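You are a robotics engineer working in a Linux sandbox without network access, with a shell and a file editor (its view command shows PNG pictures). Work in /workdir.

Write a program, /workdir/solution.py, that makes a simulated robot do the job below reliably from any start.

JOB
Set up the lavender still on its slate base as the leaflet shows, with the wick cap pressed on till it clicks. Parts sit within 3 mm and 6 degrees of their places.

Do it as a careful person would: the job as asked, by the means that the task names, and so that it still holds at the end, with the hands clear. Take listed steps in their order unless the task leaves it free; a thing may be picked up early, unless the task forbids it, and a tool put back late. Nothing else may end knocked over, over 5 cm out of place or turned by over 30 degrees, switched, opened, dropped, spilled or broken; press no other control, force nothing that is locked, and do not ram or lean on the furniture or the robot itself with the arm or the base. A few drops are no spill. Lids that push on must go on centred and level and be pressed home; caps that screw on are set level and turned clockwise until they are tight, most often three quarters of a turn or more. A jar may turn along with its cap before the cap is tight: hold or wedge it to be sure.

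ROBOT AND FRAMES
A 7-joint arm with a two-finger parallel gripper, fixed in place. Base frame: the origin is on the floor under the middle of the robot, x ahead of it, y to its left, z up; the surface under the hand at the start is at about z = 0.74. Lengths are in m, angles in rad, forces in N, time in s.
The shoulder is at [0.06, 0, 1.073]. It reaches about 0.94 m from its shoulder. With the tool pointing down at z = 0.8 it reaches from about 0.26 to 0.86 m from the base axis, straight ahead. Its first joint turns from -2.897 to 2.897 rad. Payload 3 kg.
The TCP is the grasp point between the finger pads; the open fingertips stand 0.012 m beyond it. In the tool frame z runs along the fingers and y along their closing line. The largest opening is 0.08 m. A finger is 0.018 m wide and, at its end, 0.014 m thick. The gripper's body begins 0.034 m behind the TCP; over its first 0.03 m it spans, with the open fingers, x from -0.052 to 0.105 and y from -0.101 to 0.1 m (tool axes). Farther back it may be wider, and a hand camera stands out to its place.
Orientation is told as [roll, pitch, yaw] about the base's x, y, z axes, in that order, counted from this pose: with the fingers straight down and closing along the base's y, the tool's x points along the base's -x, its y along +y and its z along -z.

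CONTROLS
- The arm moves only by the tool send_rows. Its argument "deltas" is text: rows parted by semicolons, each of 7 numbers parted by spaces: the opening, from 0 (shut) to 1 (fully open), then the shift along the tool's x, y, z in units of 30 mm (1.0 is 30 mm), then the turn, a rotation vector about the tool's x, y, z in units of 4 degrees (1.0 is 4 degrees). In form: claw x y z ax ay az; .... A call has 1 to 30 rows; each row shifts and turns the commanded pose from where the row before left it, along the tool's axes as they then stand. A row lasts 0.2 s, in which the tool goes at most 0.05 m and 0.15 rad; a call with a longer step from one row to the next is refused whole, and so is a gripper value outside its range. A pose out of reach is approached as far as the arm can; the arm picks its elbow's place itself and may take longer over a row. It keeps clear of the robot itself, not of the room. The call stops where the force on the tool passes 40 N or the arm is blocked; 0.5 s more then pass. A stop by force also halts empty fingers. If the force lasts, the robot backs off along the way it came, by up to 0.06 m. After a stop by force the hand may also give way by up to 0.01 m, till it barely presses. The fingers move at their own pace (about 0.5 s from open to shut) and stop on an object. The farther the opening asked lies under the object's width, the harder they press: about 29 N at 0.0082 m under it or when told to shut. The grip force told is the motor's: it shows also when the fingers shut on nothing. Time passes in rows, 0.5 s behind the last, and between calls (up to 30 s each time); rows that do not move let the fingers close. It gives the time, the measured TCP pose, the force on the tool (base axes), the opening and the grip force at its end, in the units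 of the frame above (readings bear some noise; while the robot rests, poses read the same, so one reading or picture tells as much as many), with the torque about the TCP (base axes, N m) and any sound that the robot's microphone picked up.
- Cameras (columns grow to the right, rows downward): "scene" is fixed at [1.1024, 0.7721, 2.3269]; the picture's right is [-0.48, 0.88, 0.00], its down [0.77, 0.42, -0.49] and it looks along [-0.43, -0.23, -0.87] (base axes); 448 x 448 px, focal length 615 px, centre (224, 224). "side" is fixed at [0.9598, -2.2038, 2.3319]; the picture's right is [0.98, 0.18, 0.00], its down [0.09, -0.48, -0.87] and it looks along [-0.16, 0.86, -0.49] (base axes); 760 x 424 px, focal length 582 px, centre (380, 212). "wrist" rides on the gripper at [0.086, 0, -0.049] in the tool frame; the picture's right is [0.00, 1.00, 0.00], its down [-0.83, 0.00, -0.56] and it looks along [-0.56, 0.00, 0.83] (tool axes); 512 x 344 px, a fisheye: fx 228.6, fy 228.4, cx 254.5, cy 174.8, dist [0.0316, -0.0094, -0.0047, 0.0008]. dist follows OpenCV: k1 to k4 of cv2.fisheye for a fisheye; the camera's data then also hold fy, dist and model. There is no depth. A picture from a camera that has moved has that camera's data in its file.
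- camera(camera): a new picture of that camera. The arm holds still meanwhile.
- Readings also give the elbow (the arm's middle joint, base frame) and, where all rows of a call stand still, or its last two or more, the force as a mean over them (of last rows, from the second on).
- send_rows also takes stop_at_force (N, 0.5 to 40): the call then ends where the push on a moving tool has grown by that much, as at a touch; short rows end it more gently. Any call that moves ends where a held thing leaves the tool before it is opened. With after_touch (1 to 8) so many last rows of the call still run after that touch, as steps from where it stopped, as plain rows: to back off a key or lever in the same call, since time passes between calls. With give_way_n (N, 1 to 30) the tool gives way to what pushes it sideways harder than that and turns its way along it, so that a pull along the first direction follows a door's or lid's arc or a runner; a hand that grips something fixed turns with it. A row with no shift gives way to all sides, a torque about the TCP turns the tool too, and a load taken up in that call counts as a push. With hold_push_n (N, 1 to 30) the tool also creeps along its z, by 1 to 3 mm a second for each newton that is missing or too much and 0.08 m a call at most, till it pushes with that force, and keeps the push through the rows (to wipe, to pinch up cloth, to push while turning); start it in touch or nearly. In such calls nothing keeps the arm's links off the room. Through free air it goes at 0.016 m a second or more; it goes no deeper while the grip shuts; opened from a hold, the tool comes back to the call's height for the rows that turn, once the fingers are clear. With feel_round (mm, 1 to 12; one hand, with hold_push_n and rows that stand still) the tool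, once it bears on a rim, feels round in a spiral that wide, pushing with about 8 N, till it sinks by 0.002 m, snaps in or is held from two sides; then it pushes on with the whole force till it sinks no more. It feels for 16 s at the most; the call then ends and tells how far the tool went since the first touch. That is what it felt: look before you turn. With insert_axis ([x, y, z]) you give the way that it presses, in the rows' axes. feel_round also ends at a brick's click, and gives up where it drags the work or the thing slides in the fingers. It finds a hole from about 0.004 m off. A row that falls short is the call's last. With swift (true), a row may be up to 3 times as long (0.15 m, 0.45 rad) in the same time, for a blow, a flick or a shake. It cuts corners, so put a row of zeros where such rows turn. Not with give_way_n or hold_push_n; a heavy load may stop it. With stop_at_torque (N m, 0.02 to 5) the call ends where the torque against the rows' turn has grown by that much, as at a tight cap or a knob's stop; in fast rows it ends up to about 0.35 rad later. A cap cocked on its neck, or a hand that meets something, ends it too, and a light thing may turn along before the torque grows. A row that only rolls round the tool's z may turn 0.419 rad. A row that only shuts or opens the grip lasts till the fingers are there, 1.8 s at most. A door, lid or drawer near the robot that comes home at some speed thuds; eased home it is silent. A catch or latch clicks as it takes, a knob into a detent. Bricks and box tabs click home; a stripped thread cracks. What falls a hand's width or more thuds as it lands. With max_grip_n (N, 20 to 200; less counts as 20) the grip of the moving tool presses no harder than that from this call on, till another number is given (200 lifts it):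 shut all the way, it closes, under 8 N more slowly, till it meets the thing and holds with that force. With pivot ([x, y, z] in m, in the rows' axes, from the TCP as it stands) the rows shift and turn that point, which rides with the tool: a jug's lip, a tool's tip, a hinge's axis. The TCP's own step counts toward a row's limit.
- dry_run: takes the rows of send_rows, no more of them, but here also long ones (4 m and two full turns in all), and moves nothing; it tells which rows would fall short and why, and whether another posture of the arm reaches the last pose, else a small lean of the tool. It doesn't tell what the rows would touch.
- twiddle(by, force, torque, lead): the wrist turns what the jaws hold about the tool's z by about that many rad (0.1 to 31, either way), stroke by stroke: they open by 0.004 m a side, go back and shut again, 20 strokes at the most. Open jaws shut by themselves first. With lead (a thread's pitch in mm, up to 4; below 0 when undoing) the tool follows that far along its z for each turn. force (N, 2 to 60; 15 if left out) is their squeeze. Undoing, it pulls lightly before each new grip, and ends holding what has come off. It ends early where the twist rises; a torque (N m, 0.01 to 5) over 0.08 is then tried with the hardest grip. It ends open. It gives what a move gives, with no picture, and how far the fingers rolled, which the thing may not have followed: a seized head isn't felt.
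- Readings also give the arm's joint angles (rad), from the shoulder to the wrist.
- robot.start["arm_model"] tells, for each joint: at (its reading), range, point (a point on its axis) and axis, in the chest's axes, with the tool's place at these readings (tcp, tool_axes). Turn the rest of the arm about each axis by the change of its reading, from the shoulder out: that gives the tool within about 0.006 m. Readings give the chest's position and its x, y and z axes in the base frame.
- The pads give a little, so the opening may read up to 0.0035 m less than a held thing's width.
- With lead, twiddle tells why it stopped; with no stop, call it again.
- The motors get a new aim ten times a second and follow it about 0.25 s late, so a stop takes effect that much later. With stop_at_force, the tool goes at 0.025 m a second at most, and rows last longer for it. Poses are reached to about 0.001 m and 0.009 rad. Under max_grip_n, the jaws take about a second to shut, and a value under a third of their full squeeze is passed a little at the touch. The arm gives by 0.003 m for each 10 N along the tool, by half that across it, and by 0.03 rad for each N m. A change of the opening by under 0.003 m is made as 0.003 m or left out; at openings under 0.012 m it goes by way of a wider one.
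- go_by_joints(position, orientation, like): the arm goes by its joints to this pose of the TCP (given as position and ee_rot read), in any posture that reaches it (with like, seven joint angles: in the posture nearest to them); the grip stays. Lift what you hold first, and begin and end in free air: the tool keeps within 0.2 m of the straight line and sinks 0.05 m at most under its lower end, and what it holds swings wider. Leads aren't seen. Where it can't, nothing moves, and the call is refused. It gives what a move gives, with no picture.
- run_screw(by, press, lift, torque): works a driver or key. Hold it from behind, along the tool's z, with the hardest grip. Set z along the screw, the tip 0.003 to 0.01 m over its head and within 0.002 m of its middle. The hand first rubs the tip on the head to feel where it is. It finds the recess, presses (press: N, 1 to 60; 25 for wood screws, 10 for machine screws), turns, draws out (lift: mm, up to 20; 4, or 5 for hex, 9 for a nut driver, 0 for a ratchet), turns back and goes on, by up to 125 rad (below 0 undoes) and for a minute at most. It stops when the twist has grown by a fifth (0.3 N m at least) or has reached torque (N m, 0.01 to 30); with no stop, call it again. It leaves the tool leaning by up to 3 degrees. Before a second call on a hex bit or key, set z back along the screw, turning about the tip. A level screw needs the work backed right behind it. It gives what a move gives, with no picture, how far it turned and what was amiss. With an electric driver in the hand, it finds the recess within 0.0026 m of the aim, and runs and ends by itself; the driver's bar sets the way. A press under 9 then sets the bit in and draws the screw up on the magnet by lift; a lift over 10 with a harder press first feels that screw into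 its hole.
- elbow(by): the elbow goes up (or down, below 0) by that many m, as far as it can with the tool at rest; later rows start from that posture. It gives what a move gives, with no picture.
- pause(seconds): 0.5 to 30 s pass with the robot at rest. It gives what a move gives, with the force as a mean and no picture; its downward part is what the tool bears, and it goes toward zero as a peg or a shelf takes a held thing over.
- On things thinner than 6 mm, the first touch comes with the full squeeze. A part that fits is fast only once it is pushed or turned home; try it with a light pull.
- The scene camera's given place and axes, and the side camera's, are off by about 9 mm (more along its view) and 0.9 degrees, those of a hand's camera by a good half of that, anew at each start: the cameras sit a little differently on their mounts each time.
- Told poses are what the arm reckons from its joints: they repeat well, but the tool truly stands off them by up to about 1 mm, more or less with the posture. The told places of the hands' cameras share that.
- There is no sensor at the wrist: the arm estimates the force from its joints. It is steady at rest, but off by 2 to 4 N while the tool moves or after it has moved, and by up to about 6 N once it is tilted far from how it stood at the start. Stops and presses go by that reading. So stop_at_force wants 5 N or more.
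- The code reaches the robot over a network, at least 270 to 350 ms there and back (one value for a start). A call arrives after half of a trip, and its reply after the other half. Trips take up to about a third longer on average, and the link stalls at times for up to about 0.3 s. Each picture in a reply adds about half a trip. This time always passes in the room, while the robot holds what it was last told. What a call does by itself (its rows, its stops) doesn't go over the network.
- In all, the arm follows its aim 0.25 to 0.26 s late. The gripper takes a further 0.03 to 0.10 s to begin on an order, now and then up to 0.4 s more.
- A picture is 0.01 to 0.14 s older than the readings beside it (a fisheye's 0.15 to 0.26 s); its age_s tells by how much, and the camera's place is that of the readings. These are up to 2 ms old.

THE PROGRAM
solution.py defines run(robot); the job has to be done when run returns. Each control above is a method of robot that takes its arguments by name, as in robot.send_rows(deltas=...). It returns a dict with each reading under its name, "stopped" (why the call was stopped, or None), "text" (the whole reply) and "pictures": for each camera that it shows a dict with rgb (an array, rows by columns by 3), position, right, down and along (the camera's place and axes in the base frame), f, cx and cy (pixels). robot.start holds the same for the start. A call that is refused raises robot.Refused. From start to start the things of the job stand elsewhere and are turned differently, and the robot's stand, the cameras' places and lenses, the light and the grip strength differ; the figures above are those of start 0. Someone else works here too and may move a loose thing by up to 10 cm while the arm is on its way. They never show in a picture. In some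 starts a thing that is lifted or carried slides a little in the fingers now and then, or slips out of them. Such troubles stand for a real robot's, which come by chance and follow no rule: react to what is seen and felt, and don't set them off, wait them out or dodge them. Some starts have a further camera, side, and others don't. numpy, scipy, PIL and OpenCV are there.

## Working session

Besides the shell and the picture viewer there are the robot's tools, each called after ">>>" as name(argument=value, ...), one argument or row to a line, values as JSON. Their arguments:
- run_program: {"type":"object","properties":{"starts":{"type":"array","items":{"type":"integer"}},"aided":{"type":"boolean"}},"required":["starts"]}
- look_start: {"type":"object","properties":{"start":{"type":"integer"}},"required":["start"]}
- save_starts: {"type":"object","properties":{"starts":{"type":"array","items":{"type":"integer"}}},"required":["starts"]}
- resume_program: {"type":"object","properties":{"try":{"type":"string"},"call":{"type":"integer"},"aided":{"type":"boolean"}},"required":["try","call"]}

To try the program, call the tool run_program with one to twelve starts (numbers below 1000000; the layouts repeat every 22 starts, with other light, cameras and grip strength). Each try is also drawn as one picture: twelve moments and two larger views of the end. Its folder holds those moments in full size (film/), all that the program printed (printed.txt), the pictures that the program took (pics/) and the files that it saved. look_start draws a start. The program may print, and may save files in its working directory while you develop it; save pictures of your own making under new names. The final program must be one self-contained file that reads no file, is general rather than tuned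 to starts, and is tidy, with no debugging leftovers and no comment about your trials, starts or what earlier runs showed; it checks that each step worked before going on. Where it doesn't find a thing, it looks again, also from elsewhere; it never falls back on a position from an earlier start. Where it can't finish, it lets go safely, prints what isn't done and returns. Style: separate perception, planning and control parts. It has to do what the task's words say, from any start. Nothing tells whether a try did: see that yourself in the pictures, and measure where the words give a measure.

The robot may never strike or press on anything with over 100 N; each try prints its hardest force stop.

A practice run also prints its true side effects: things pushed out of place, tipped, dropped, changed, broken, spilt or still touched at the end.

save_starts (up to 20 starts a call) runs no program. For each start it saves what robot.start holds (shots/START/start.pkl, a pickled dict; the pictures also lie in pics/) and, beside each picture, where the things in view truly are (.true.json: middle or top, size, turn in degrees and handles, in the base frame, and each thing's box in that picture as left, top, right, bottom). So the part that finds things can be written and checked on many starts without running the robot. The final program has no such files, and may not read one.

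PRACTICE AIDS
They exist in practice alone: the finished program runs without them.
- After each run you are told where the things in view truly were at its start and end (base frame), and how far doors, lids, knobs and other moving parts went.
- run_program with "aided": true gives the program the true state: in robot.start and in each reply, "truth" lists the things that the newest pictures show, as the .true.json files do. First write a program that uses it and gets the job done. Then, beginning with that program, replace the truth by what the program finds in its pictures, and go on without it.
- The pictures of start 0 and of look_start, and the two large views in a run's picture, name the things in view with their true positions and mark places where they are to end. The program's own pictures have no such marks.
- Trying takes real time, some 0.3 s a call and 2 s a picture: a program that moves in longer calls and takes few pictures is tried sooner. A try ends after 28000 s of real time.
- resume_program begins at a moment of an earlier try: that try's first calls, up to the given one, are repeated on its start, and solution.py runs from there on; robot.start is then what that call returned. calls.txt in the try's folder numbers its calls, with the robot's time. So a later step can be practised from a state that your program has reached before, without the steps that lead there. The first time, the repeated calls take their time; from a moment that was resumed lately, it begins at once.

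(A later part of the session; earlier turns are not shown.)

```bash
cd /workdir; for d in runs/0{19,20,23,26,30}_*; do n=$(grep -c '^At the' $d/printed.txt); echo $d $n $(tail -1 $d/calls.txt | cut -c1-20) $(grep -E '^(The still|Not done)' $d/printed.txt | cut -c1-50); done; cat dev/v1.py; cat dev/src/e1_hand.py
```

```text
runs/019_start22 6 709 1542.9 s send_ro The still is set up.
runs/019_start23 0 425 848.4 s send_row The still is set up.
runs/019_start24 3 479 970.8 s send_row The still is set up.
runs/019_start25 1 445 871.5 s send_row The still is set up.
runs/019_start26 0 438 863.8 s send_row The still is set up.
runs/019_start27 1 470 947.2 s send_row The still is set up.
runs/019_start28 1 455 937.6 s send_row The still is set up.
runs/019_start29 0 431 853.6 s send_row The still is set up.
runs/020_start30 20 842 2160.4 s send_ro Not done: coil, cartridge, head, pipe.
runs/020_start31 1 471 1012.0 s send_ro The still is set up.
runs/020_start32 1 460 923.2 s send_row The still is set up.
runs/020_start33 1 465 975.0 s send_row The still is set up.
runs/020_start34 1 480 984.1 s send_row The still is set up.
runs/020_start35 1 450 929.2 s send_row The still is set up.
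runs/020_start36 0 428 829.0 s send_row The still is set up.
runs/020_start37 1 454 936.4 s send_row The still is set up.
runs/023_start38 4 694 1533.4 s send_ro The still is set up.
runs/023_start39 0 436 907.8 s send_row The still is set up.
runs/023_start40 1 448 939.8 s send_row The still is set up.
runs/023_start41 0 444 913.5 s send_row The still is set up.
runs/023_start44 13 1447 3931.1 s send_r Not done: leg 6, flame ring, drop ring, boiler, bu
runs/023_start45 0 428 884.7 s send_row The still is set up.
runs/023_start46 0 440 883.5 s send_row The still is set up.
runs/023_start47 0 425 844.2 s send_row The still is set up.
runs/026_start48 1 444 934.0 s send_row The still is set up.
runs/026_start49 14 695 1654.0 s send_ro Not done: head, pipe.
runs/026_start50 0 426 888.3 s send_row The still is set up.
runs/026_start51 1 447 912.5 s send_row The still is set up.
runs/026_start52 2 481 1022.8 s send_ro The still is set up.
runs/026_start53 1 507 1083.8 s send_ro The still is set up.
runs/026_start54 14 641 1919.0 s send_ro Not done: cartridge, head, pipe.
runs/026_start55 0 428 867.0 s send_row The still is set up.
runs/030_start56 0 430 891.3 s send_row The still is set up.
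runs/030_start57 1 445 901.7 s send_row The still is set up.
runs/030_start58 12 1219 3221.5 s send_r Not done: leg 6, flame ring, drop ring, boiler, bu
runs/030_start59 2 490 1043.5 s send_ro The still is set up.
runs/030_start60 3 599 1292.7 s send_ro The still is set up.
runs/030_start61 1 463 975.6 s send_row The still is set up.
runs/030_start62 2 488 1062.0 s send_ro The still is set up.
runs/030_start63 1 466 941.1 s send_row The still is set up.
import sys,glob,json,cv2,numpy as np
run=sys.argv[1];a,b,st=map(int,sys.argv[2:5]);cols=int(sys.argv[5]) if len(sys.argv)>5 else 6
fs=sorted(glob.glob(f'/workdir/runs/{run}/pics/*_wrist.png'),key=lambda f:int(f.split('/')[-1].split('_')[0]))[1:]
calls=[l.split() for l in open(f'/workdir/runs/{run}/calls.txt') if 'camera' in l]
w=1536//cols;ims=[]
for i in range(a,min(b,len(fs)),st):
    im=cv2.resize(cv2.imread(fs[i]),(w,w*344//512),interpolation=cv2.INTER_AREA)
    cv2.putText(im,f'{i} c{calls[i][0]} {float(calls[i][1]):.0f}s',(2,12),0,0.42,(0,255,255),1);ims.append(im)
while len(ims)%cols: ims.append(ims[0]*0)
cv2.imwrite('/workdir/view/m.png',np.vstack([np.hstack(ims[k:k+cols]) for k in range(0,len(ims),cols)]));print(len(fs))


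# ======================================================================================
# Control
# ======================================================================================

def straight(start, goal, step, turn=0.1):
    """Poses on the straight way from start to goal, at most `step` and `turn` apart."""
    rotvec = rotvec_of(inverse(start) @ goal)
    count = int(max(gap(start, goal) / step, np.linalg.norm(rotvec) / turn)) + 1
    return [shifted(start @ pose(rotvec=share * rotvec), share * (goal - start)[:3, 3])
            for share in np.arange(1, count + 1) / count]


class Hand:
    """Moves the tool and the fingers. Each move counts from the measured pose, so that a
    series of short moves works off what friction leaves over."""

    ROW_SHIFT, ROW_TURN, ROWS, SPAN = 30 * MM, np.radians(4), 30, 80 * MM

    def __init__(self, robot):
        self.robot, self.reading = robot, robot.start
        self.asked, self.held_width, self.heard_click = self.width, None, False

    @property
    def tool(self):
        turn = Rotation.from_euler("xyz", self.reading["ee_rot"]).as_rotvec()
        return pose(self.reading["position"], turn) @ DOWN

    @property
    def width(self):
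        return self.reading["gripper_width"]

    def send(self, steps, openings=None, **options):
        """Sends steps in the tool's own axes. Tells whether they all ran."""
        rows = [[min(opening / self.SPAN, 1), *step[:3, 3] / self.ROW_SHIFT,
                 *rotvec_of(step) / self.ROW_TURN]
                for step, opening in zip(steps, openings or itertools.repeat(self.asked))]
        for first in range(0, len(rows), self.ROWS):
            text = "; ".join(" ".join(f"{value:.5f}" for value in row)
                             for row in rows[first:first + self.ROWS])
            self.reading = self.robot.send_rows(deltas=text, **options)
            dev_call(self, rows, options)  # DEV
            heard = str(self.reading.get("heard"))
            self.heard_click |= "snap" in heard or "click" in heard
            if self.held_width and self.width < 0.5 * self.held_width:
                self.held_width = None
                raise Trouble("a part slipped out of the fingers")
            if self.reading["stopped"]:
                return False
        return True

    def follow(self, path, rests=0, **options):
        poses = [self.tool]
        for goal in path:
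            poses += straight(poses[-1], goal, 45 * MM, 0.14)
        steps = [inverse(here) @ there for here, there in zip(poses, poses[1:])]
        return self.send(steps + rests * [np.eye(4)], **options)

    def travel(self, path):
        if not self.follow(path, rests=2) or gap(self.tool, path[-1]) > 8 * MM:
            raise Blocked("the arm didn't get to where it was sent")

    def take_posture(self, angles):
        """Goes to these joint angles in small steps, while the tool stays where it is."""
        first, here = np.array(self.reading["joint angles"]), self.reading
        count = int(np.abs(angles - first).max() / 0.4) + 1
        with contextlib.suppress(self.robot.Refused):
            for like in np.linspace(first, angles, count + 1)[1:]:
                self.reading = self.robot.go_by_joints(
                    position=here["position"], orientation=here["ee_rot"], like=like.tolist())
                dev_call(self, [], dict(posture=self.reading["joint angles"]))  # DEV

    def withdraw(self, distance=LOOK_HEIGHT, way=UP):
        """Straight away along this direction, slowly at first."""
        start = self.tool
        clear = shifted(start, min(distance, 18 * MM) * way)
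        self.follow(straight(start, clear, 5 * MM)
                    + straight(clear, shifted(start, distance * way), 15 * MM), rests=2)

    def approach(self, goal, distances, way=UP):
        """Nears the goal by way of these distances from it. Tells whether it touched nothing."""
        return all(self.follow([shifted(goal, distance * way)], stop_at_force=8)
                   for distance in distances)

    def sink(self, depth):
        """Straight down by this depth at most. Tells whether it touched something."""
        path = straight(self.tool, raised(self.tool, -depth), 3 * MM)
        return not self.follow(path, stop_at_force=6)

    def press(self, force, shift=(0, 0, 0), rows=4, **options):
        """Pushes straight down with this force, while it moves sideways by `shift`."""
        axes = self.tool[:3, :3]
        self.send(rows * [pose(np.array(shift) @ axes / rows)], hold_push_n=force,
                  insert_axis=(-UP @ axes).tolist(), **options)

    def set_fingers(self, *openings):
        self.held_width = None
        self.send(len(openings) * [np.eye(4)], openings)
        self.asked = openings[-1]

    def grasp(self, grip):
        """Shuts, gently at first. Tells whether a thing of the grip's width is in the fingers."""
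        self.set_fingers(grip.width + 6 * MM, grip.width + 2 * MM, 0, 0)
        if max(grip.width - grip.play, 0.8 * MM) < self.width < grip.width + 3 * MM:
            self.held_width = self.width
        return bool(self.held_width)

    def let_go(self, grip):
        """Opens, gently at first, and leaves the way that the grip allows."""
        self.set_fingers(*[self.width + 3.2 * MM] * 2, grip.opening)
        self.withdraw(way=self.tool[:3, :3] @ grip.way)


class Camera:
    """Takes views with the hand camera."""

    def __init__(self, robot, hand):
        self.robot, self.hand = robot, hand
        self.mount, self.table, self.offsets = CAMERA_MOUNT, None, []

    def look(self):
        """The camera's told pose is finer than the tool's, but stands off it by a fixed shift."""
        reply = self.robot.camera(camera="wrist")
        picture = reply["pictures"]["wrist"]
        axes = np.array([picture[key] for key in ("right", "down", "along")]).T
        tool = pose(picture["position"], Rotation.from_matrix(axes).as_rotvec())
        tool = tool @ inverse(CAMERA_MOUNT)
        self.offsets.append((self.hand.tool - tool)[:3, 3])
        view = View(picture, shifted(tool, np.median(self.offsets, 0)), self.hand.width, self.mount)
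        if self.table is not None:
            view.odds = colour_odds(view, self.table)
        dev_picture(self, view, reply)  # DEV
        return view

    def learn_colours(self, views):
        self.table = table_tint(views)
        for view in views:
            view.odds = colour_odds(view, self.table)

    def remount(self, mount, views):
        self.mount = mount
        for view in views:
            view.camera = view.tool @ mount


class Station:
    """The hand, the camera and what is known of the table, for the parts of the job to share."""

    def __init__(self, robot):
        self.hand, self.arm, self.scene = Hand(robot), Arm(robot.start), Scene(leaflet_steps())
        self.camera = Camera(robot, self.hand)

    def planner(self, *without):
        return Planner(self.arm, self.scene.level, self.scene.bodies(*without))

    def raise_elbow(self):
        """Routes are planned for a raised elbow, but it drifts aside as the arm moves."""
        awkward, (planned,) = self.arm.solve([self.hand.tool])
        wrists = self.arm.forward(np.array([planned, self.hand.reading["joint angles"]]))[1][:, 5]
        if awkward[0] < Arm.LAST_RESORT and np.linalg.norm(wrists[0] - wrists[1]) > 8 * MM:
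            self.hand.take_posture(planned)

    def route(self, goal, load=None):
        if load is None:
            self.raise_elbow()
        return self.planner().route(self.hand.tool, goal, self.hand.width, load)

    def go(self, goal, load=None):
        path = self.route(goal, load)
        if path is None:
            raise Blocked("there is no clear route")
        dev_drop(self, path, load)  # DEV
        far = [index for index, tool in enumerate(path) if gap(tool, goal) > 60 * MM]
        if far and self.planner().is_tight(goal):
            self.hand.travel(path[:far[-1] + 1])
            self.raise_elbow()
            path = path[far[-1] + 1:]
        self.hand.travel(path)
```

View /workdir/runs/032_start68/film.png

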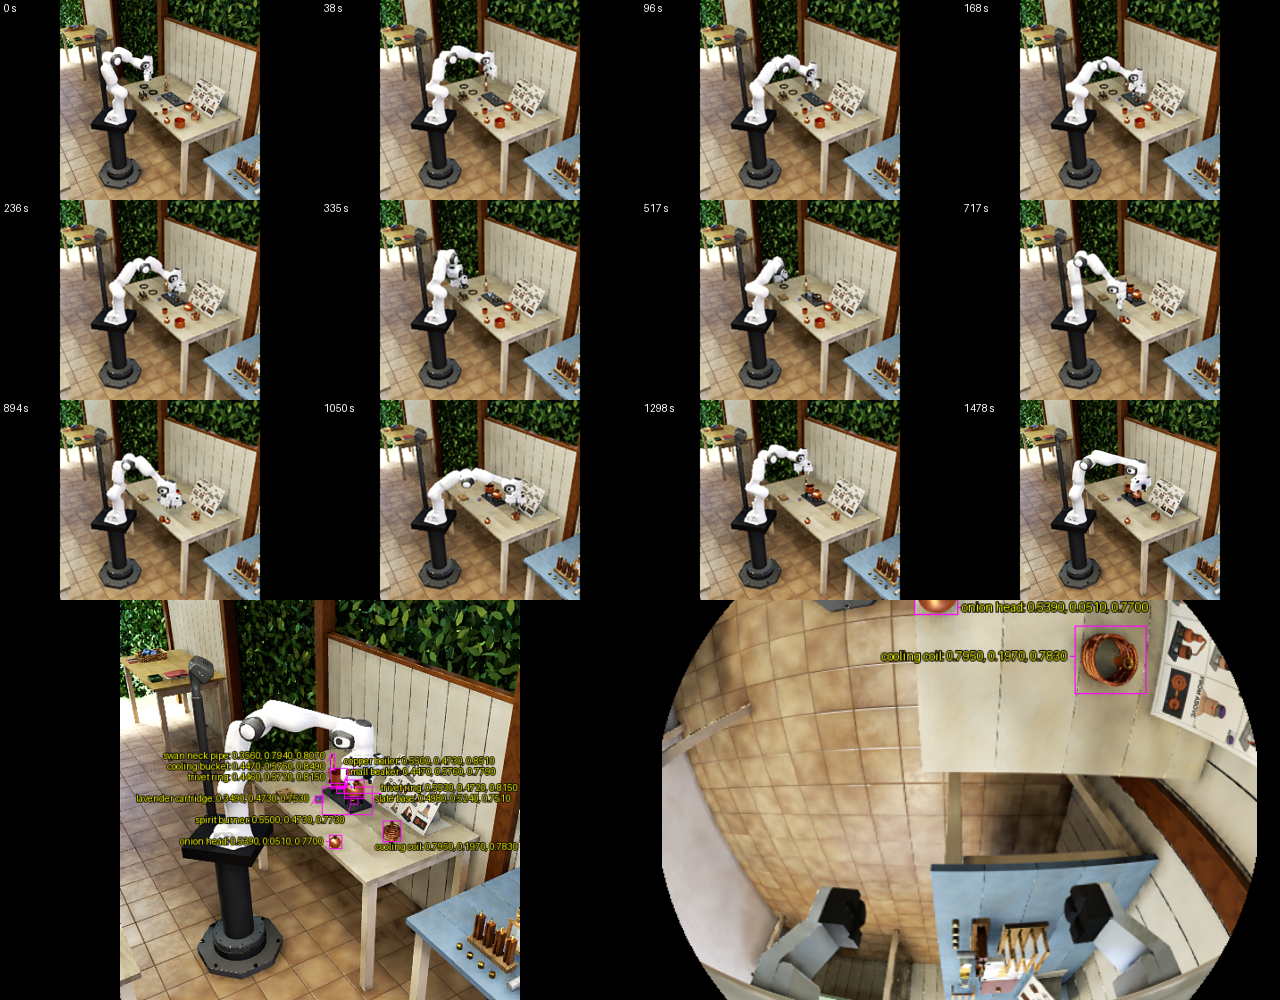

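```bash
cd /workdir; awk '$2>640 && $2<960' runs/032_start68/calls.txt | cut -c1-60 | tr '\n' ';' | sed 's/ s send_rows//g; s/ s camera/C/g' | cut -c1-2500; echo; cd dev; python3 - <<'E'
calls=[l.split() for l in open('/workdir/runs/032_start68/calls.txt') if 'camera' in l]
print([(i,c[1]) for i,c in enumerate(calls) if 680<float(c[1])<900])
E
cat src/d1_plan.py
```

```text
317 640.2;318 642.7;319 645.1;320 646.7;321 651.4;322 651.7C;323 656.9;324 657.2C;325 662.6;326 662.9C;327 668.2;328 668.6C;329 678.0;330 685.0;331 689.8;332 690.2C;333 695.4;334 695.8C;335 701.1;336 701.5C;337 706.9;338 707.2C;339 717.4;340 724.5;341 729.8;342 730.1C;343 731.8 s go_by_joints;344 733.2 s go_by_joints;345 738.1;346 738.5C;347 740.2 s go_by_joints;348 745.3;349 745.7C;350 747.4 s go_by_joints;351 752.5;352 752.9C;353 763.0;354 764.4 s go_by_joints;355 771.4;356 772.9;357 773.5C;358 775.2 s go_by_joints;359 778.1;360 778.5C;361 781.7;362 782.0C;363 784.0 s go_by_joints;364 786.9;365 787.2C;366 790.4;367 790.8C;368 792.6 s go_by_joints;369 795.9;370 796.3C;371 799.8;372 800.3C;373 803.8;374 804.2C;375 807.7;376 808.1C;377 811.6;378 812.0C;379 825.1;380 826.8 s go_by_joints;381 828.4 s go_by_joints;382 834.9;383 835.3C;384 837.0 s go_by_joints;385 841.9;386 842.3C;387 844.0 s go_by_joints;388 849.1;389 849.5C;390 851.3 s go_by_joints;391 856.4;392 856.8C;393 864.5;394 866.0 s go_by_joints;395 873.0;396 877.9;397 878.2C;398 880.0 s go_by_joints;399 881.6 s go_by_joints;400 883.1 s go_by_joints;401 888.0;402 888.4C;403 893.7;404 894.1C;405 899.4;406 899.8C;407 912.0;408 917.6;409 918.0C;410 920.0;411 921.6;412 923.0;413 924.2;414 926.1;415 926.5C;416 929.0;417 931.5;418 933.0;419 939.9;420 942.6;421 943.0C;422 948.1;423 948.4C;424 953.8;425 954.1C;426 959.4;427 959.8C;

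[(74, '690.2'), (75, '695.8'), (76, '701.5'), (77, '707.2'), (78, '730.1'), (79, '738.5'), (80, '745.7'), (81, '752.9'), (82, '773.5'), (83, '778.5'), (84, '782.0'), (85, '787.2'), (86, '790.8'), (87, '796.3'), (88, '800.3'), (89, '804.2'), (90, '808.1'), (91, '812.0'), (92, '835.3'), (93, '842.3'), (94, '849.5'), (95, '856.8'), (96, '878.2'), (97, '888.4'), (98, '894.1'), (99, '899.8')]

# ======================================================================================
# Planning
# ======================================================================================

DOWN = np.diag([-1.0, 1.0, -1.0, 1.0])
LOOK_HEIGHT = 60 * MM
# How deep a holder may be, and how far over the mouth of its seat a load is brought.
SETTING_DEPTH, HEADROOM = 14 * MM, 30 * MM


class Arm:
    """The arm's kinematics, with the elbow kept up. Where the wrist has to be straighter
    than STRAIGHT_WRIST, the arm swings its elbow aside: such poses are a last resort."""

    STRAIGHT_WRIST, LAST_RESORT = 0.22, 10.0

    def __init__(self, start):
        model = start["arm_model"]
        chest = np.array(start["chest position"])
        self.rest, self.limits = np.array(model["at"]), np.array(model["range"])
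        self.points, self.axes = np.array(model["point"]) + chest, unit(np.array(model["axis"]))
        self.tool = pose(np.array(model["tcp"]) + chest,
                         Rotation.from_matrix(np.array(model["tool_axes"]).T).as_rotvec())
        self.shoulder = self.points[0] * [1, 1, 0]

    def forward(self, angles):
        """For rows of joint angles: the tool's pose, and each joint's point and axis."""
        frames = np.tile(np.eye(4), (len(angles), 1, 1))
        points, axes = [], []
        for point, axis, change in zip(self.points, self.axes, (angles - self.rest).T):
            points.append(frames[:, :3, :3] @ point + frames[:, :3, 3])
            axes.append(frames[:, :3, :3] @ axis)
            turn = np.tile(np.eye(4), (len(angles), 1, 1))
            turn[:, :3, :3] = Rotation.from_rotvec(change[:, None] * axis).as_matrix()
            turn[:, :3, 3] = point - turn[:, :3, :3] @ point
            frames = frames @ turn
        return frames @ self.tool, np.stack(points, 1), np.stack(axes, 1)

    def solve(self, tools):
        """For each pose of the tool: how awkward it is (infinite: out of reach), and the
        joint angles."""
        tools = np.array(tools)
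        polar = np.array([self.polar(tool) for tool in tools])
        angles = np.tile([0, 0.4, 0, 1.9, 0, 0.9, 0.0], (len(tools), 1))
        angles[:, 0], angles[:, 6] = polar[:, 0], -polar[:, 3]
        for _ in range(20):
            reached, points, axes = self.forward(angles)
            turns = Rotation.from_matrix(tools[:, :3, :3] @ reached[:, :3, :3].swapaxes(1, 2))
            errors = np.c_[tools[:, :3, 3] - reached[:, :3, 3], 0.3 * turns.as_rotvec()]
            levers = reached[:, None, :3, 3] - points
            rates = np.concatenate([np.cross(axes, levers), 0.3 * axes], 2)
            rates[:, 2] = 0
            steps = np.linalg.solve(rates @ rates.swapaxes(1, 2) + 2e-4 * np.eye(7),
                                    rates @ errors[..., None])[..., 0]
            angles += steps / np.maximum(np.abs(steps).max(1, keepdims=True) / 0.3, 1)
        low, high = self.limits.T + [[0.3], [-0.3]]
        low[3] = 0.62
        feasible = np.all((angles > low) & (angles < high), 1)
        feasible &= np.linalg.norm(errors, axis=1) < MM
        low[5] = self.STRAIGHT_WRIST
        slack = np.minimum(angles - low, high - angles) * [1, 1, 1, 0.8, 1, 1.5, 1]
        awkward = (np.maximum(1 - slack / 0.4, 0) ** 2).sum(1)
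        return np.where(feasible, awkward + self.LAST_RESORT * (slack[:, 5] < 0), np.inf), angles

    def polar(self, tool):
        """A pose as azimuth and distance from the shoulder, height, twist of the wrist and
        two angles of lean. Between two poses the wrist can follow these straight."""
        x, y, height = tool[:3, 3] - self.shoulder
        azimuth, yaw = np.arctan2(y, x), yaw_of(tool @ DOWN)
        middle = -self.limits[6].mean()
        lean = rotvec_of(spin(-yaw) @ tool @ DOWN)
        twist = middle + wrapped(yaw - azimuth - middle)
        return np.array([azimuth, np.hypot(x, y), height, twist, *lean[:2]])

    def tool_at(self, azimuth, distance, height, twist=0.0, roll=0.0, pitch=0.0):
        position = self.shoulder + distance * heading(azimuth) + height * UP
        return upright(position, azimuth + twist) @ pose(rotvec=(roll, pitch, 0)) @ DOWN


@dataclass
class Grip:
    """The tool's pose in a part's frame, the part's width there, the way (tool axes) by which
    the open hand leaves it, and how much narrower the part may turn out."""

    tool: np.ndarray
    width: float
    way: np.ndarray
    cost: float = 0.0
    play: float = 6 * MM

    @property
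    def opening(self):
        return self.width + 14 * MM

    def backed_off(self, tool, distance=LOOK_HEIGHT):
        return tool @ pose(distance * self.way)


@dataclass
class Transfer:
    """A body, a grip on it and the frame to bring it to. `turn` is the one of the body's
    symmetries that suits the grip; `step` is None if the body is only set aside."""

    body: Body
    turn: np.ndarray
    grip: Grip
    target: np.ndarray
    cost: float
    step: "Step" = None

    def tool(self, body):
        return body.frame @ self.turn @ self.grip.tool


class Planner:
    """Finds grips and routes that keep the hand, the arm and the load off the bodies."""

    FAR = 30 * MM

    def __init__(self, arm, level, bodies):
        self.arm, self.level = arm, level
        clouds = [body.cloud() for body in bodies] + [np.zeros((1, 3))]
        self.obstacles = cKDTree(np.concatenate(clouds))
        self.heights = np.zeros((400, 400))
        np.maximum.at(self.heights, self.cells(self.obstacles.data), self.obstacles.data[:, 2])

    @staticmethod
    def cells(points):
        """Where these points lie in the map of heights."""
        cells = (points[..., :2] / (4 * MM) + 100).clip(0, 399).astype(int)
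        return cells[..., 0], cells[..., 1]

    def clearance(self, points, within=FAR):
        """The table's top is known more exactly than the bodies, so it may be closer."""
        nearest = self.obstacles.query(points, distance_upper_bound=within)[0].min()
        return min(nearest, points[:, 2].min() - self.level + 1.5 * MM, within)

    def cylinder_clearance(self, first, second, radius):
        middle, axis = (first + second) / 2, unit(second - first)
        half = np.linalg.norm(second - first) / 2
        near = self.obstacles.query_ball_point(middle, np.hypot(half, radius) + self.FAR)
        points = self.obstacles.data[near] - middle
        beyond = [np.abs(points @ axis) - half,
                  np.linalg.norm(np.cross(points, axis), axis=1) - radius]
        lowest = min(first[2], second[2]) - radius * np.linalg.norm(axis[:2])
        return np.hypot(*np.maximum(beyond, 0)).min(initial=min(self.FAR, lowest - self.level))

    def arm_clearance(self, angles):
        """The forearm and the wrist count as cylinders. They bulge to the left, or to any
        side if the wrist is straight."""
        tool, points, axes = (array[0] for array in self.arm.forward(angles[None]))
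        wrist, left = points[5], axes[5]
        waist = wrist - 0.2 * axes[4]
        top, crossing, flange = apply(tool, np.outer((-0.29, -0.21, -0.10), UP))
        cylinders = [(points[3], waist, 62 * MM),
                     (waist + 0.03 * left, wrist + 0.08 * left, 48 * MM),
                     (wrist - 0.046 * left, wrist + 0.125 * left, 54 * MM),
                     (wrist, crossing, 50 * MM), (top, flange, 47 * MM)]
        if angles[5] < Arm.STRAIGHT_WRIST:
            cylinders.append((waist, wrist + 0.054 * axes[4], 135 * MM))
        return min(self.cylinder_clearance(*cylinder) for cylinder in cylinders)

    def lean_costs(self, frames, grip):
        """A quick first judgement of a grip on a part in these frames, by how the hand leans."""
        up = frames[:, 2] @ grip.tool
        lean, height = np.arccos(np.clip(-up[:, 2], -1, 1)), up[:, 3] - self.level
        palm = height + (up[:, :3] @ PALM.hull.T).min(1)
        tips = height + up[:, :3] @ (12 * MM * UP) - np.abs(up[:, :2]) @ [10 * MM, grip.opening / 2]
        return np.where((lean < 1.4) & (palm > 3.5 * MM) & (tips > 0.9 * MM),
                        3.5 * lean + 2 * np.abs(up[:, 1]), np.inf)

    def tightness(self, tool, angles, tips):
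        """What it costs that the fingers, the palm and the arm come near things."""
        cost = 0.0
        for least, ample, weight, clearance in (
                (2.4, 8, 0.7, lambda: self.clearance(apply(tool, tips), 8 * MM)),
                (5, 20, 1.5, lambda: self.clearance(apply(tool, PALM.cloud), 20 * MM)),
                (5, 30, 1.0, lambda: self.arm_clearance(angles))):
            tight = max(ample - clearance() / MM, 0) / (ample - least)
            if tight > 1:
                return np.inf
            cost += weight * tight ** 2
        return cost

    def stances(self, tools, grip, costs, limit):
        """Adds to these costs what it takes to reach each pose and to stand there. Gives the
        indices and the costs of the best poses under the limit."""
        hopeful = np.flatnonzero(costs < limit)
        palms = PALM.cloud[::12] @ tools[hopeful, :3, :3].swapaxes(1, 2)
        palms += tools[hopeful, None, :3, 3]
        hopeful = hopeful[(palms[..., 2] > self.heights[self.cells(palms)] + 3 * MM).all(1)]
        if not len(hopeful):
            return {}
        awkward, postures = self.arm.solve(tools[hopeful])
        awkward = np.maximum(awkward, self.arm.solve(grip.backed_off(tools[hopeful]))[0])
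        costs, found = costs[hopeful] + awkward, {}
        sweep = np.array([0, 20 * MM, 40 * MM])[:, None, None] * grip.way
        tips = (finger_cloud(grip.opening) + sweep).reshape(-1, 3)
        for index in np.argsort(costs):
            if costs[index] >= limit:
                break
            cost = costs[index] + self.tightness(tools[hopeful[index]], postures[index], tips)
            if cost < limit:
                found[hopeful[index]], limit = cost, min(limit, cost + 0.2)
        return found

    def transfer(self, bodies, grips, targets, target_costs=0.0):
        """The best way to bring one of these bodies to one of these frames, if there is any."""
        turns, targets = bodies[0].shape.symmetries(), np.array(targets)
        sources = np.concatenate([body.frame @ turns for body in bodies])
        rough = [(self.lean_costs(sources, grip) + grip.cost,
                  self.lean_costs(targets, grip) + target_costs, grip) for grip in grips]
        best, least = None, np.inf
        for take_costs, set_costs, grip in sorted(rough, key=lambda at: at[0].min() + at[1].min()):
            if take_costs.min() + set_costs.min() >= least:
                break
            takes, sets = sources @ grip.tool, targets @ grip.tool
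            setting = self.stances(sets, grip, set_costs, least - take_costs.min())
            if not setting:
                continue
            taking = self.stances(takes, grip, take_costs, least - min(setting.values()))
            for source, target in itertools.product(taking, setting):
                first, last = self.arm.polar(takes[source])[3], self.arm.polar(sets[target])[3]
                cost = (taking[source] + setting[target]
                        + 0.05 * abs(first - last) + 0.02 * abs(last))
                if cost < least:
                    body, turn = divmod(source, len(turns))
                    best = Transfer(bodies[body], turns[turn], grip, targets[target], cost)
                    least = cost
        return best

    def free_spots(self, ground, count=8):
        """The roomiest spots within these corners of the table."""
        spots = grid(*[np.arange(-0.2, 1, 0.02)] * 2).reshape(-1, 2)
        spots = spots[Delaunay(0.95 * ground + 0.05 * ground.mean(0)).find_simplex(spots) >= 0]
        rooms = cKDTree(self.obstacles.data[:, :2]).query(spots)[0]
        distances = np.linalg.norm(spots - self.arm.shoulder[:2], axis=1)
        merits = np.minimum(rooms, 0.12) - 2 * (distances - 0.57) ** 2
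        chosen = []
        for index in np.argsort(-merits):
            if (rooms[index] > 35 * MM and distances[index] < 0.8
                    and all(np.linalg.norm(spots[index] - at) > 0.08 for at in chosen)):
                chosen.append(spots[index])
        return [np.array([*spot, self.level]) for spot in chosen[:count]]

    def has_space(self, body, margin=12 * MM):
        points = apply(body.frame, body.shape.points[body.shape.sparse])
        return keeps_off(self.obstacles, points, margin)

    def route(self, start, goal, opening, load=None):
        """Poses from start to goal: up, across and down, as low as is safe, with less lean
        up there if need be. `load` is a body in the tool's frame. None if there is no route."""
        points = [PALM.cloud, finger_cloud(opening)] + ([load.cloud()] if load else [])
        points = np.concatenate(points)
        points = points[thinned(points, 7 * MM)]
        first, last = self.arm.polar(start), self.arm.polar(goal)
        heights = max(first[2], last[2]) + np.arange(0, 0.33, 0.03)
        options = sorted(itertools.product(heights, (0, 0.04, 0.08, 0.14, 0.22)), key=sum)
        for lean_kept, (height, drawn_in) in itertools.product((1, 0.5, 0), [(0, 0), *options]):
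            corners = np.array([first, first, last, last])
            corners[1:3, 4:] *= lean_kept
            corners[1:3, 2] = np.maximum(corners[1:3, 2], height)
            corners[1:3, 1] = np.minimum(corners[1:3, 1], corners[:, 1].max() - drawn_in)
            path = self.paced(corners)
            if self.is_clear(path, points):
                return path
        return None

    def paced(self, corners):
        """The poses along these polar corners, a row's step apart, slow at the ends."""
        scales = np.array([corners[:, 1].max(), 1, 1, 0.36, 0.36, 0.36])
        lengths = np.linalg.norm(np.diff(corners, axis=0) * scales, axis=1) + 1e-9
        reach, marks = np.r_[0, np.cumsum(lengths)], [0.0]
        while marks[-1] < reach[-1]:
            marks.append(marks[-1] + min(36 * MM, 10 * MM + 0.6 * marks[-1],
                                         5 * MM + 0.4 * (reach[-1] - marks[-1])))
        marks = np.array(marks[1:]) * reach[-1] / marks[-1]
        return [self.arm.tool_at(*place) for place in
                np.stack([np.interp(marks, reach, column) for column in corners.T], 1)]

    def is_clear(self, path, points):
        """More room is needed far from the path's ends than at them."""
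        needs = [min(25 * MM, 4 * MM + 0.3 * min(gap(tool, path[0]), gap(tool, path[-1])))
                 for tool in path]
        if any(self.clearance(apply(tool, points), need) < need for tool, need in zip(path, needs)):
            return False
        awkward, postures = self.arm.solve(path)
        reachable = awkward < (Arm.LAST_RESORT if awkward[-1] < Arm.LAST_RESORT else np.inf)
        if not (reachable[reachable.argmax() + 2:-2].all() and reachable[-3:].any()):
            return False
        return all(self.arm_clearance(angles) >= need for angles, need in zip(postures, needs))

    def is_tight(self, tool):
        """Whether the arm comes near anything when the hand goes down from this pose."""
        return self.arm_clearance(self.arm.solve([raised(tool, -LOOK_HEIGHT)])[1][0]) < self.FAR


def keeps_off(tree, points, margin):
    return tree.query(points, distance_upper_bound=margin)[0].min() > margin


def finger_cloud(opening):
    return np.concatenate([finger.cloud() for finger in fingers(np.eye(4), opening)])
```

```bash
cd /workdir/dev; awk '$2>500 && $2<700' ../runs/032_start68/calls.txt | cut -c1-60 | tr '\n' ';' | sed 's/ s send_rows//g; s/ s camera/C/g' | cut -c1-2500; echo; python3 v1.py 032_start68 66 106 1 8; cat src/d2_parts.py src/d3_choice.py
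```

```text
244 500.2;245 502.5;246 504.4;247 507.1;248 507.5C;249 509.0;250 510.7 s go_by_joints;251 517.5;252 517.8C;253 520.1;254 521.7;255 523.2;256 524.4;257 526.8;258 527.2C;259 530.1;260 535.0;261 535.4C;262 538.7;263 539.8;264 541.0;265 543.3;266 545.0;267 547.6;268 548.0C;269 549.9;270 551.4 s go_by_joints;271 555.8;272 556.1C;273 558.0;274 559.6;275 561.1;276 562.3;277 564.7;278 565.0C;279 568.1;280 571.6;281 572.0C;282 574.3;283 575.5;284 576.6;285 578.9;286 580.6;287 583.3;288 583.7C;289 586.0;290 590.8;291 591.1C;292 593.0;293 594.6;294 596.1;295 597.2;296 599.0;297 599.3C;298 602.2;299 609.2;300 609.6C;301 611.8;302 613.0;303 614.1;304 616.3;305 618.0;306 620.7;307 621.0C;308 623.2;309 628.4;310 628.7C;311 630.6;312 632.2;313 633.7;314 634.9;315 637.0;316 637.3C;317 640.2;318 642.7;319 645.1;320 646.7;321 651.4;322 651.7C;323 656.9;324 657.2C;325 662.6;326 662.9C;327 668.2;328 668.6C;329 678.0;330 685.0;331 689.8;332 690.2C;333 695.4;334 695.8C;

170


def upward(tool):
    """The direction between the open fingers that is nearest to the part's axis."""
    return unit(tool[2, :3] * [1, 0, 1])


def top_grips(at, width, yaws=(0,), cost=0.0):
    """Grips at a point (mm), from above or leaning about the closing line. A leaning hand
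    takes hold higher, so that the fingertips reach no lower."""
    grips = []
    for yaw, pitch in itertools.product(np.radians(yaws), np.radians(range(-40, 41, 8))):
        dip = 12 * (np.cos(pitch) - 1) + 10 * abs(np.sin(pitch))
        tool = upright((np.array(at) + dip * UP) * MM, yaw) @ tip(pitch) @ DOWN
        grips.append(Grip(tool, width * MM, upward(tool), cost))
    return grips


def wall_grips(radius, height, width, angles):
    return [grip for angle in angles
            for grip in top_grips(radius * heading(np.radians(angle)) + height * UP, width,
                                  (angle + 90, angle - 90), abs(angle - angles[0]) / 60)]


SLEEVE, SLANT = np.array([-5, 0, 84.4]), unit(np.array([145, 0, -55.0]))


def pipe_grips():
    """Grips on the slanting stretch of the pipe, rolled round it and leaning along it."""
    leans, grips = np.radians(range(-56, 57, 8)), []
    for offset, width in ((0, 18), (-10, 18), (10, 18), (-36, 10), (-46, 10), (38, 10), (56, 10)):
        for roll, pitch, yaw in itertools.product(leans, leans, (0, np.pi)):
            rolled = pose((SLEEVE + offset * SLANT) * MM, roll * SLANT)
            tool = rolled @ tip(pitch) @ spin(yaw) @ DOWN
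            grips.append(Grip(tool, width * MM, upward(tool), abs(offset) / 35))
    return grips


def holds(at, width, yaws=(0,), slant=0.0):
    """Frames at a point (mm) with y across the part and z along the line that the pads touch."""
    return [(pose(np.array(at) * MM, (0, slant, 0)) @ spin(yaw), width * MM)
            for yaw in np.radians(yaws)]


# Where a part that has fallen over can be held.
SIDE_HOLDS = {
    BURNER: holds((0, 0, 12), 40),
    BEAKER: holds((0, 0, 32), 40) + holds((0, 0, 12), 40),
    CAP: holds((0, 0, 10), 26),
    LEG: holds((0, 0, 55), 14) + holds((0, 0, 44), 14),
    BOILER: holds((0, 0, 68), 56),
    BUCKET: holds((0, 48.9, 63), 4, (0, 180)),
    COLUMN: holds((0, 0, 42), 56) + holds((0, 0, 20), 56),
    CARTRIDGE: holds((0, 0, 10), 44),
    HEAD: holds((0, 0, 54), 19) + holds((0, 0, 23), 60),
    COIL: (holds((0, 0, 77), 19, range(0, 360, 30))
           + holds((0, 41.5, 8), 7, (0, 180)) + holds((0, -41.5, 8), 7, (0, 180))),
    PIPE: holds((72.5, 0, 34), 10, (90, 270)) + holds(SLEEVE, 18, (90, 270), np.arccos(SLANT[2])),
}


def clears(grip, shape):
    """Whether the open hand itself clears the part."""
    return (keeps_off(shape.tree, apply(grip.tool, finger_cloud(grip.opening)), 2.5 * MM)
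            and keeps_off(shape.tree, apply(grip.tool, PALM.cloud), 6 * MM))


@functools.cache
def side_grips(shape):
    """Grips from all round the closing line. The pads have to reach well past the line that
    they touch."""
    grips, shortfalls = [], (0, 4, 6, 8, 10, 12.5)
    for hold, width in SIDE_HOLDS.get(shape, []):
        for pitch, short in itertools.product(np.radians(range(-180, 180, 5)), shortfalls):
            if (12 - short) * abs(np.sin(pitch)) + 9 * abs(np.cos(pitch)) > 3.9:
                tool = hold @ tip(pitch) @ pose(short * MM * UP) @ DOWN
                grips.append(Grip(tool, width, -UP, short / 12))
    return [grip for grip in grips if clears(grip, shape)]


def pinch(shape, tool):
    """The grip on whatever of the shape lies between the pads. None if that is too wide, or
    so tapered that the pads would slide off it."""
    x, y, z = apply(inverse(tool), shape.points).T
    patches = [y[(np.abs(x - ahead) < 8 * MM) & (np.abs(z - deeper) < 9 * MM)]
               for ahead, deeper in np.array([(0, 2), (0, 7), (-5, 2), (5, 2)]) * MM]
    if min(map(len, patches)) == 0:
        return None
    width, under, behind, ahead = map(np.ptp, patches)
    taper = max(under - width, abs(ahead - behind) / 2)
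    if width > 66 * MM or taper > 2 * MM:
        return None
    skew = (ahead + behind) / 2 - width
    centred = tool @ pose((0, patches[0].min() + width / 2, 0))
    return Grip(centred, width, -UP, 0.5 * (taper + abs(skew)) / MM, 0.5 * width)


@functools.cache
def pinches(body):
    """Makeshift grips across the bulk of a fallen body, in any direction. It may turn in them."""
    cloud = body.cloud()
    bulk = cloud.mean(0)
    tools = [upright(bulk + rise * UP, yaw) @ tip(pitch) @ DOWN
             for rise in np.arange(0, cloud[:, 2].max() - bulk[2], 6 * MM)
             for yaw in np.radians(range(0, 360, 10)) for pitch in np.radians(range(-60, 61, 15))]
    grips = [pinch(body.shape, inverse(body.frame) @ tool) for tool in tools]
    return [grip for grip in grips if grip and clears(grip, body.shape)]


@dataclass
class Parking:
    """A frame to let a part go in, the body that it then settles to, and what that costs."""

    frame: np.ndarray
    rest: Body
    cost: float = 0.0


def release_attitudes(body):
    """For each way that the body can rest: the turns in which it can be let go to end so,
    the rest itself first, with their leans. A fallen part may lean short of where it would
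    tip the other way; one that stands stays upright."""
    shape, roll = body.shape, 0.0
    if shape.period and not body.stands:
        roll = np.arctan2(body.frame[2, 1], -body.frame[2, 0])
    for side in (roll, roll + np.pi):
        for tilt, margin in shape.stable_tilts(side):
            if margin >= 0.15 and tilt <= (0 if body.stands else 2):
                leans = [0.0] if body.stands else np.arange(0, 0.8 * margin, max(0.14, margin / 8))
                leans = [*leans, *(-lean for lean in leans[1:] if tilt)]
                yield [(tip(tilt + lean) @ spin(side), abs(lean)) for lean in leans]


def parkings(body, spots, planner):
    """The ways to leave the body on these spots, of which the first are the roomiest."""
    shape, options = body.shape, []
    for attitudes in release_attitudes(body):
        frames = [(shape.resting(attitude), lean) for attitude, lean in attitudes]
        for (rank, spot), yaw in itertools.product(enumerate(spots), np.radians(range(0, 360, 30))):
            rest = Body(shape, upright(spot, yaw) @ frames[0][0])
            if planner.has_space(rest):
                options += [Parking(upright(spot, yaw) @ frame, rest, 9 * lean + 0.1 * rank)
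                            for frame, lean in frames]
    return options


@dataclass
class Step:
    """One part of the still: its place in the slate's frame, how deep it sinks in there,
    how it is held, the parts that it rests on, and how far it has to be let fall."""

    name: str
    shape: Shape
    place: np.ndarray
    depth: float
    grips: list
    supports: tuple
    drop: float = 0.0


def leaflet_steps():
    def step(name, shape, spot, height, depth, grips, *supports, drop=0):
        place = pose((spot + height * UP) * MM)
        return Step(name, shape, place, depth * MM, grips, supports, drop * MM)

    legs = [f"leg {number}" for number in range(1, 7)]
    ring_grips = wall_grips(47.2, 15.5, 7, (30, 10, 50))
    coil_grips = [grip for yaw in range(-165, 181, 15)
                  for grip in top_grips((0, 0, 77), 19, (yaw,), max(0, 1.2 - abs(yaw) / 75))]
    return [
        step("burner", BURNER, FLAME, 18, 4, top_grips((0, 0, 19.5), 40)),
        step("beaker", BEAKER, DROP, 18, 4, top_grips((0, 0, 28), 40)),
        step("wick cap", CAP, FLAME, 40, 7, top_grips((0, 0, 15.5), 26), "burner"),
        *(step(leg, LEG, hole, 7, 11, top_grips((0, 0, 55), 14)) for leg, hole in zip(legs, HOLES)),
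        step("flame ring", RING, FLAME, 68, 11, ring_grips, *legs[:3]),
        step("drop ring", RING, DROP, 68, 11, ring_grips, *legs[3:]),
        step("boiler", BOILER, FLAME, 74, 8, top_grips((0, 0, 73.5), 56), "flame ring"),
        step("bucket", BUCKET, DROP, 74, 8, wall_grips(48.9, 60, 4, (0,)), "drop ring"),
        step("column", COLUMN, FLAME, 139, 9, top_grips((0, 0, 40), 56), "boiler"),
        step("coil", COIL, DROP, 86, 58, coil_grips, "bucket"),
        step("cartridge", CARTRIDGE, FLAME, 153, 38, top_grips((0, 0, 24), 44), "column", drop=29),
        step("head", HEAD, FLAME, 182, 9, top_grips((0, 0, 60), 19), "column"),
        step("pipe", PIPE, 0 * UP, 158, 14, pipe_grips(), "head", "coil"),
    ]


class Strategy:
    """Chooses which part to move next, how to hold it and where to bring it."""

    HARD = 7.0
    NEIGHBOURHOOD = 0.2

    def __init__(self, arm, scene, hand):
        self.arm, self.scene, self.hand, self.shunned = arm, scene, hand, []

    def planner(self, *without):
        return Planner(self.arm, self.scene.level, self.scene.bodies(*without))

    def grips(self, body):
        grips = next(step.grips for step in self.scene.steps if step.shape is body.shape)
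        fallen = tilt_of(body.frame) > 0.3
        return self.weighted(grips + (side_grips(body.shape) if fallen else []), body)

    def weighted(self, grips, body):
        """Grips like those of the shunned transfers are less welcome."""
        for failed in (other.grip.tool for other in self.shunned if other.body.shape is body.shape):
            grips = [replace(grip, cost=grip.cost + 3)
                     if gap(grip.tool, failed) < 15 * MM and angle_between(grip.tool, failed) < 0.25
                     else grip for grip in grips]
        return grips

    def has_routes(self, transfer):
        body, grip, step = transfer.body, transfer.grip, transfer.step
        taken, load = transfer.tool(body), Body(body.shape, inverse(grip.tool))
        rise = HEADROOM + (step.depth - step.drop if step else SETTING_DEPTH)
        return (self.planner().route(self.hand.tool, grip.backed_off(taken), grip.opening)
                and self.planner(body).route(raised(taken, LOOK_HEIGHT),
                                             raised(transfer.target @ grip.tool, rise),
                                             grip.width, load))

    def routed(self, plan):
        """What `plan` gives, planned again for as long as there are no routes for it."""
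        for _ in range(6):
            transfer = plan()
            if transfer is None or self.has_routes(transfer):
                return transfer
            self.shunned.append(transfer)
        return None

    def targets(self, step):
        return raised(self.scene.slate.frame @ step.place, step.drop) @ step.shape.turns()

    def direct(self, steps, bodies):
        """The best transfer of one of these bodies to the place of one of these steps."""
        transfers = []
        for step, body in itertools.product(steps, bodies):
            transfer = self.planner(body).transfer([body], self.grips(body), self.targets(step))
            transfers += [replace(transfer, step=step)] if transfer else []
        return min(transfers, key=lambda transfer: transfer.cost, default=None)

    def parking(self, planner, bodies, options):
        """The best transfer of one of these bodies to one of these parkings."""
        if not (bodies and options):
            return None
        return planner.transfer(bodies, self.grips(bodies[0]), [option.frame for option in options],
                                np.array([option.cost for option in options]))

    def ways_to_leave(self, planner, body):
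        shape = body.shape
        return parkings(body, planner.free_spots(self.scene.ground), planner) + [
            Parking(holder @ turn, Body(shape, holder))
            for holder in self.scene.empty_holders(shape) for turn in shape.turns()]

    def uprighting(self, planner, rests, options):
        """The best transfer from one of these rests into a place of the part, or into one of
        these parkings in which it stands."""
        places = [Parking(frame, Body(rest.shape, frame)) for rest in rests[:1]
                  for step in self.scene.open_steps(rest.shape) for frame in self.targets(step)]
        return self.parking(planner, rests, [way for way in options if way.rest.stands] + places)

    def aside(self, body, away_from=None):
        """The transfer that stands this body in a holder or on a free spot. Where there is
        none, one that lays it so that it can be stood up from there."""
        planner = self.planner(body)
        options = [option for option in self.ways_to_leave(planner, body) if away_from is None
                   or level_gap(option.frame, away_from.frame) > self.NEIGHBOURHOOD + 0.02]
        standing = [option for option in options if option.rest.stands]
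        transfer = self.routed(lambda: self.parking(planner, [body], standing))
        if transfer or body.stands:
            return transfer
        lying = [option for option in options if not option.rest.stands]
        onward = self.uprighting(planner, list(dict.fromkeys(way.rest for way in lying)), options)
        if onward is None:
            return None
        useful = [replace(option, cost=option.cost + 8 * (not option.rest.same_as(onward.body)))
                  for option in lying if option.rest.lies_like(onward.body)
                  and (option.rest.same_as(onward.body) or not option.rest.lies_like(body))]
        return self.routed(lambda: self.parking(planner, [body], useful))

    def fetch(self, body):
        """The transfer that brings a fallen body out into the open, lying as it does; if
        possible to where it can be stood up."""
        planner, lying = self.planner(body), body.shape.resting(pose(rotvec=rotvec_of(body.frame)))
        rests = [Body(body.shape, upright(spot, yaw) @ lying)
                 for spot in planner.free_spots(self.scene.ground)
                 for yaw in np.radians(range(0, 360, 30))]
        rests = [rest for rest in rests if planner.has_space(rest)]
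        if body.stands or not rests:
            return None
        onward = self.uprighting(planner, rests, self.ways_to_leave(planner, body))
        frames = [rest.frame for rest in rests]
        costs = np.array([4.0 * bool(onward and rest is not onward.body) for rest in rests])
        return self.routed(
            lambda: planner.transfer([body], self.weighted(pinches(body), body), frames, costs))

    def part_walled_in(self):
        """A loose part that will be hard to get at once the parts before it are built in."""
        ahead = copy.copy(self.scene)
        ahead.loose, ahead.placed = list(ahead.loose), dict(ahead.placed)
        for step in ahead.steps[:-1]:
            bodies = [body for body in ahead.loose if body.shape is step.shape]
            if step.name in ahead.placed or not bodies:
                continue
            if step.shape is not LEG:
                transfer = Strategy(self.arm, ahead, self.hand).direct([step], bodies[:1])
                if transfer is None or transfer.cost > self.HARD:
                    return bodies[0]
            ahead.loose.remove(bodies[0])
            ahead.placed[step.name] = Body(step.shape, step.place)
        return None

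    def next_transfer(self, step):
        """Other loose parts are first cleared off the slate, from the top down. A stray part
        comes before the others of its kind, and may go to any of their places. One that can't
        go straight to its place is set aside or fetched out; failing that, its neighbours are
        moved first."""
        scene = self.scene
        on_slate = [body for body in scene.loose if scene.slate.covers(body.middle[None])[0]]
        top = max(on_slate, key=lambda body: body.middle[2], default=None)
        if top and top.shape is not step.shape and (transfer := self.aside(top)):
            return transfer
        bodies = [body for body in scene.loose if body.shape is step.shape]
        if not bodies:
            raise Trouble(f"the {step.name} is missing")
        strays = [body for body in bodies if body in on_slate or not body.stands][:1]
        steps = scene.open_steps(step.shape) if strays else [step]
        wanted = (strays or bodies)[0]
        twins = [body for body in bodies if body is not wanted]
        distances = {body: level_gap(body.frame, wanted.frame) for body in scene.loose}
        neighbours = [body for body in sorted(distances, key=distances.get)[1:]
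                      if distances[body] < self.NEIGHBOURHOOD]
        transfer = (self.routed(lambda: self.direct(steps, strays or bodies))
                    or self.aside(wanted)
                    or self.routed(lambda: self.direct([step], twins))
                    or self.fetch(wanted)
                    or next(filter(None, (self.aside(body, wanted) for body in neighbours)), None))
        if transfer is None:
            scene.forget(wanted)
            raise Trouble(f"there is no way to take the {step.name}", wanted.middle)
        return transfer
```

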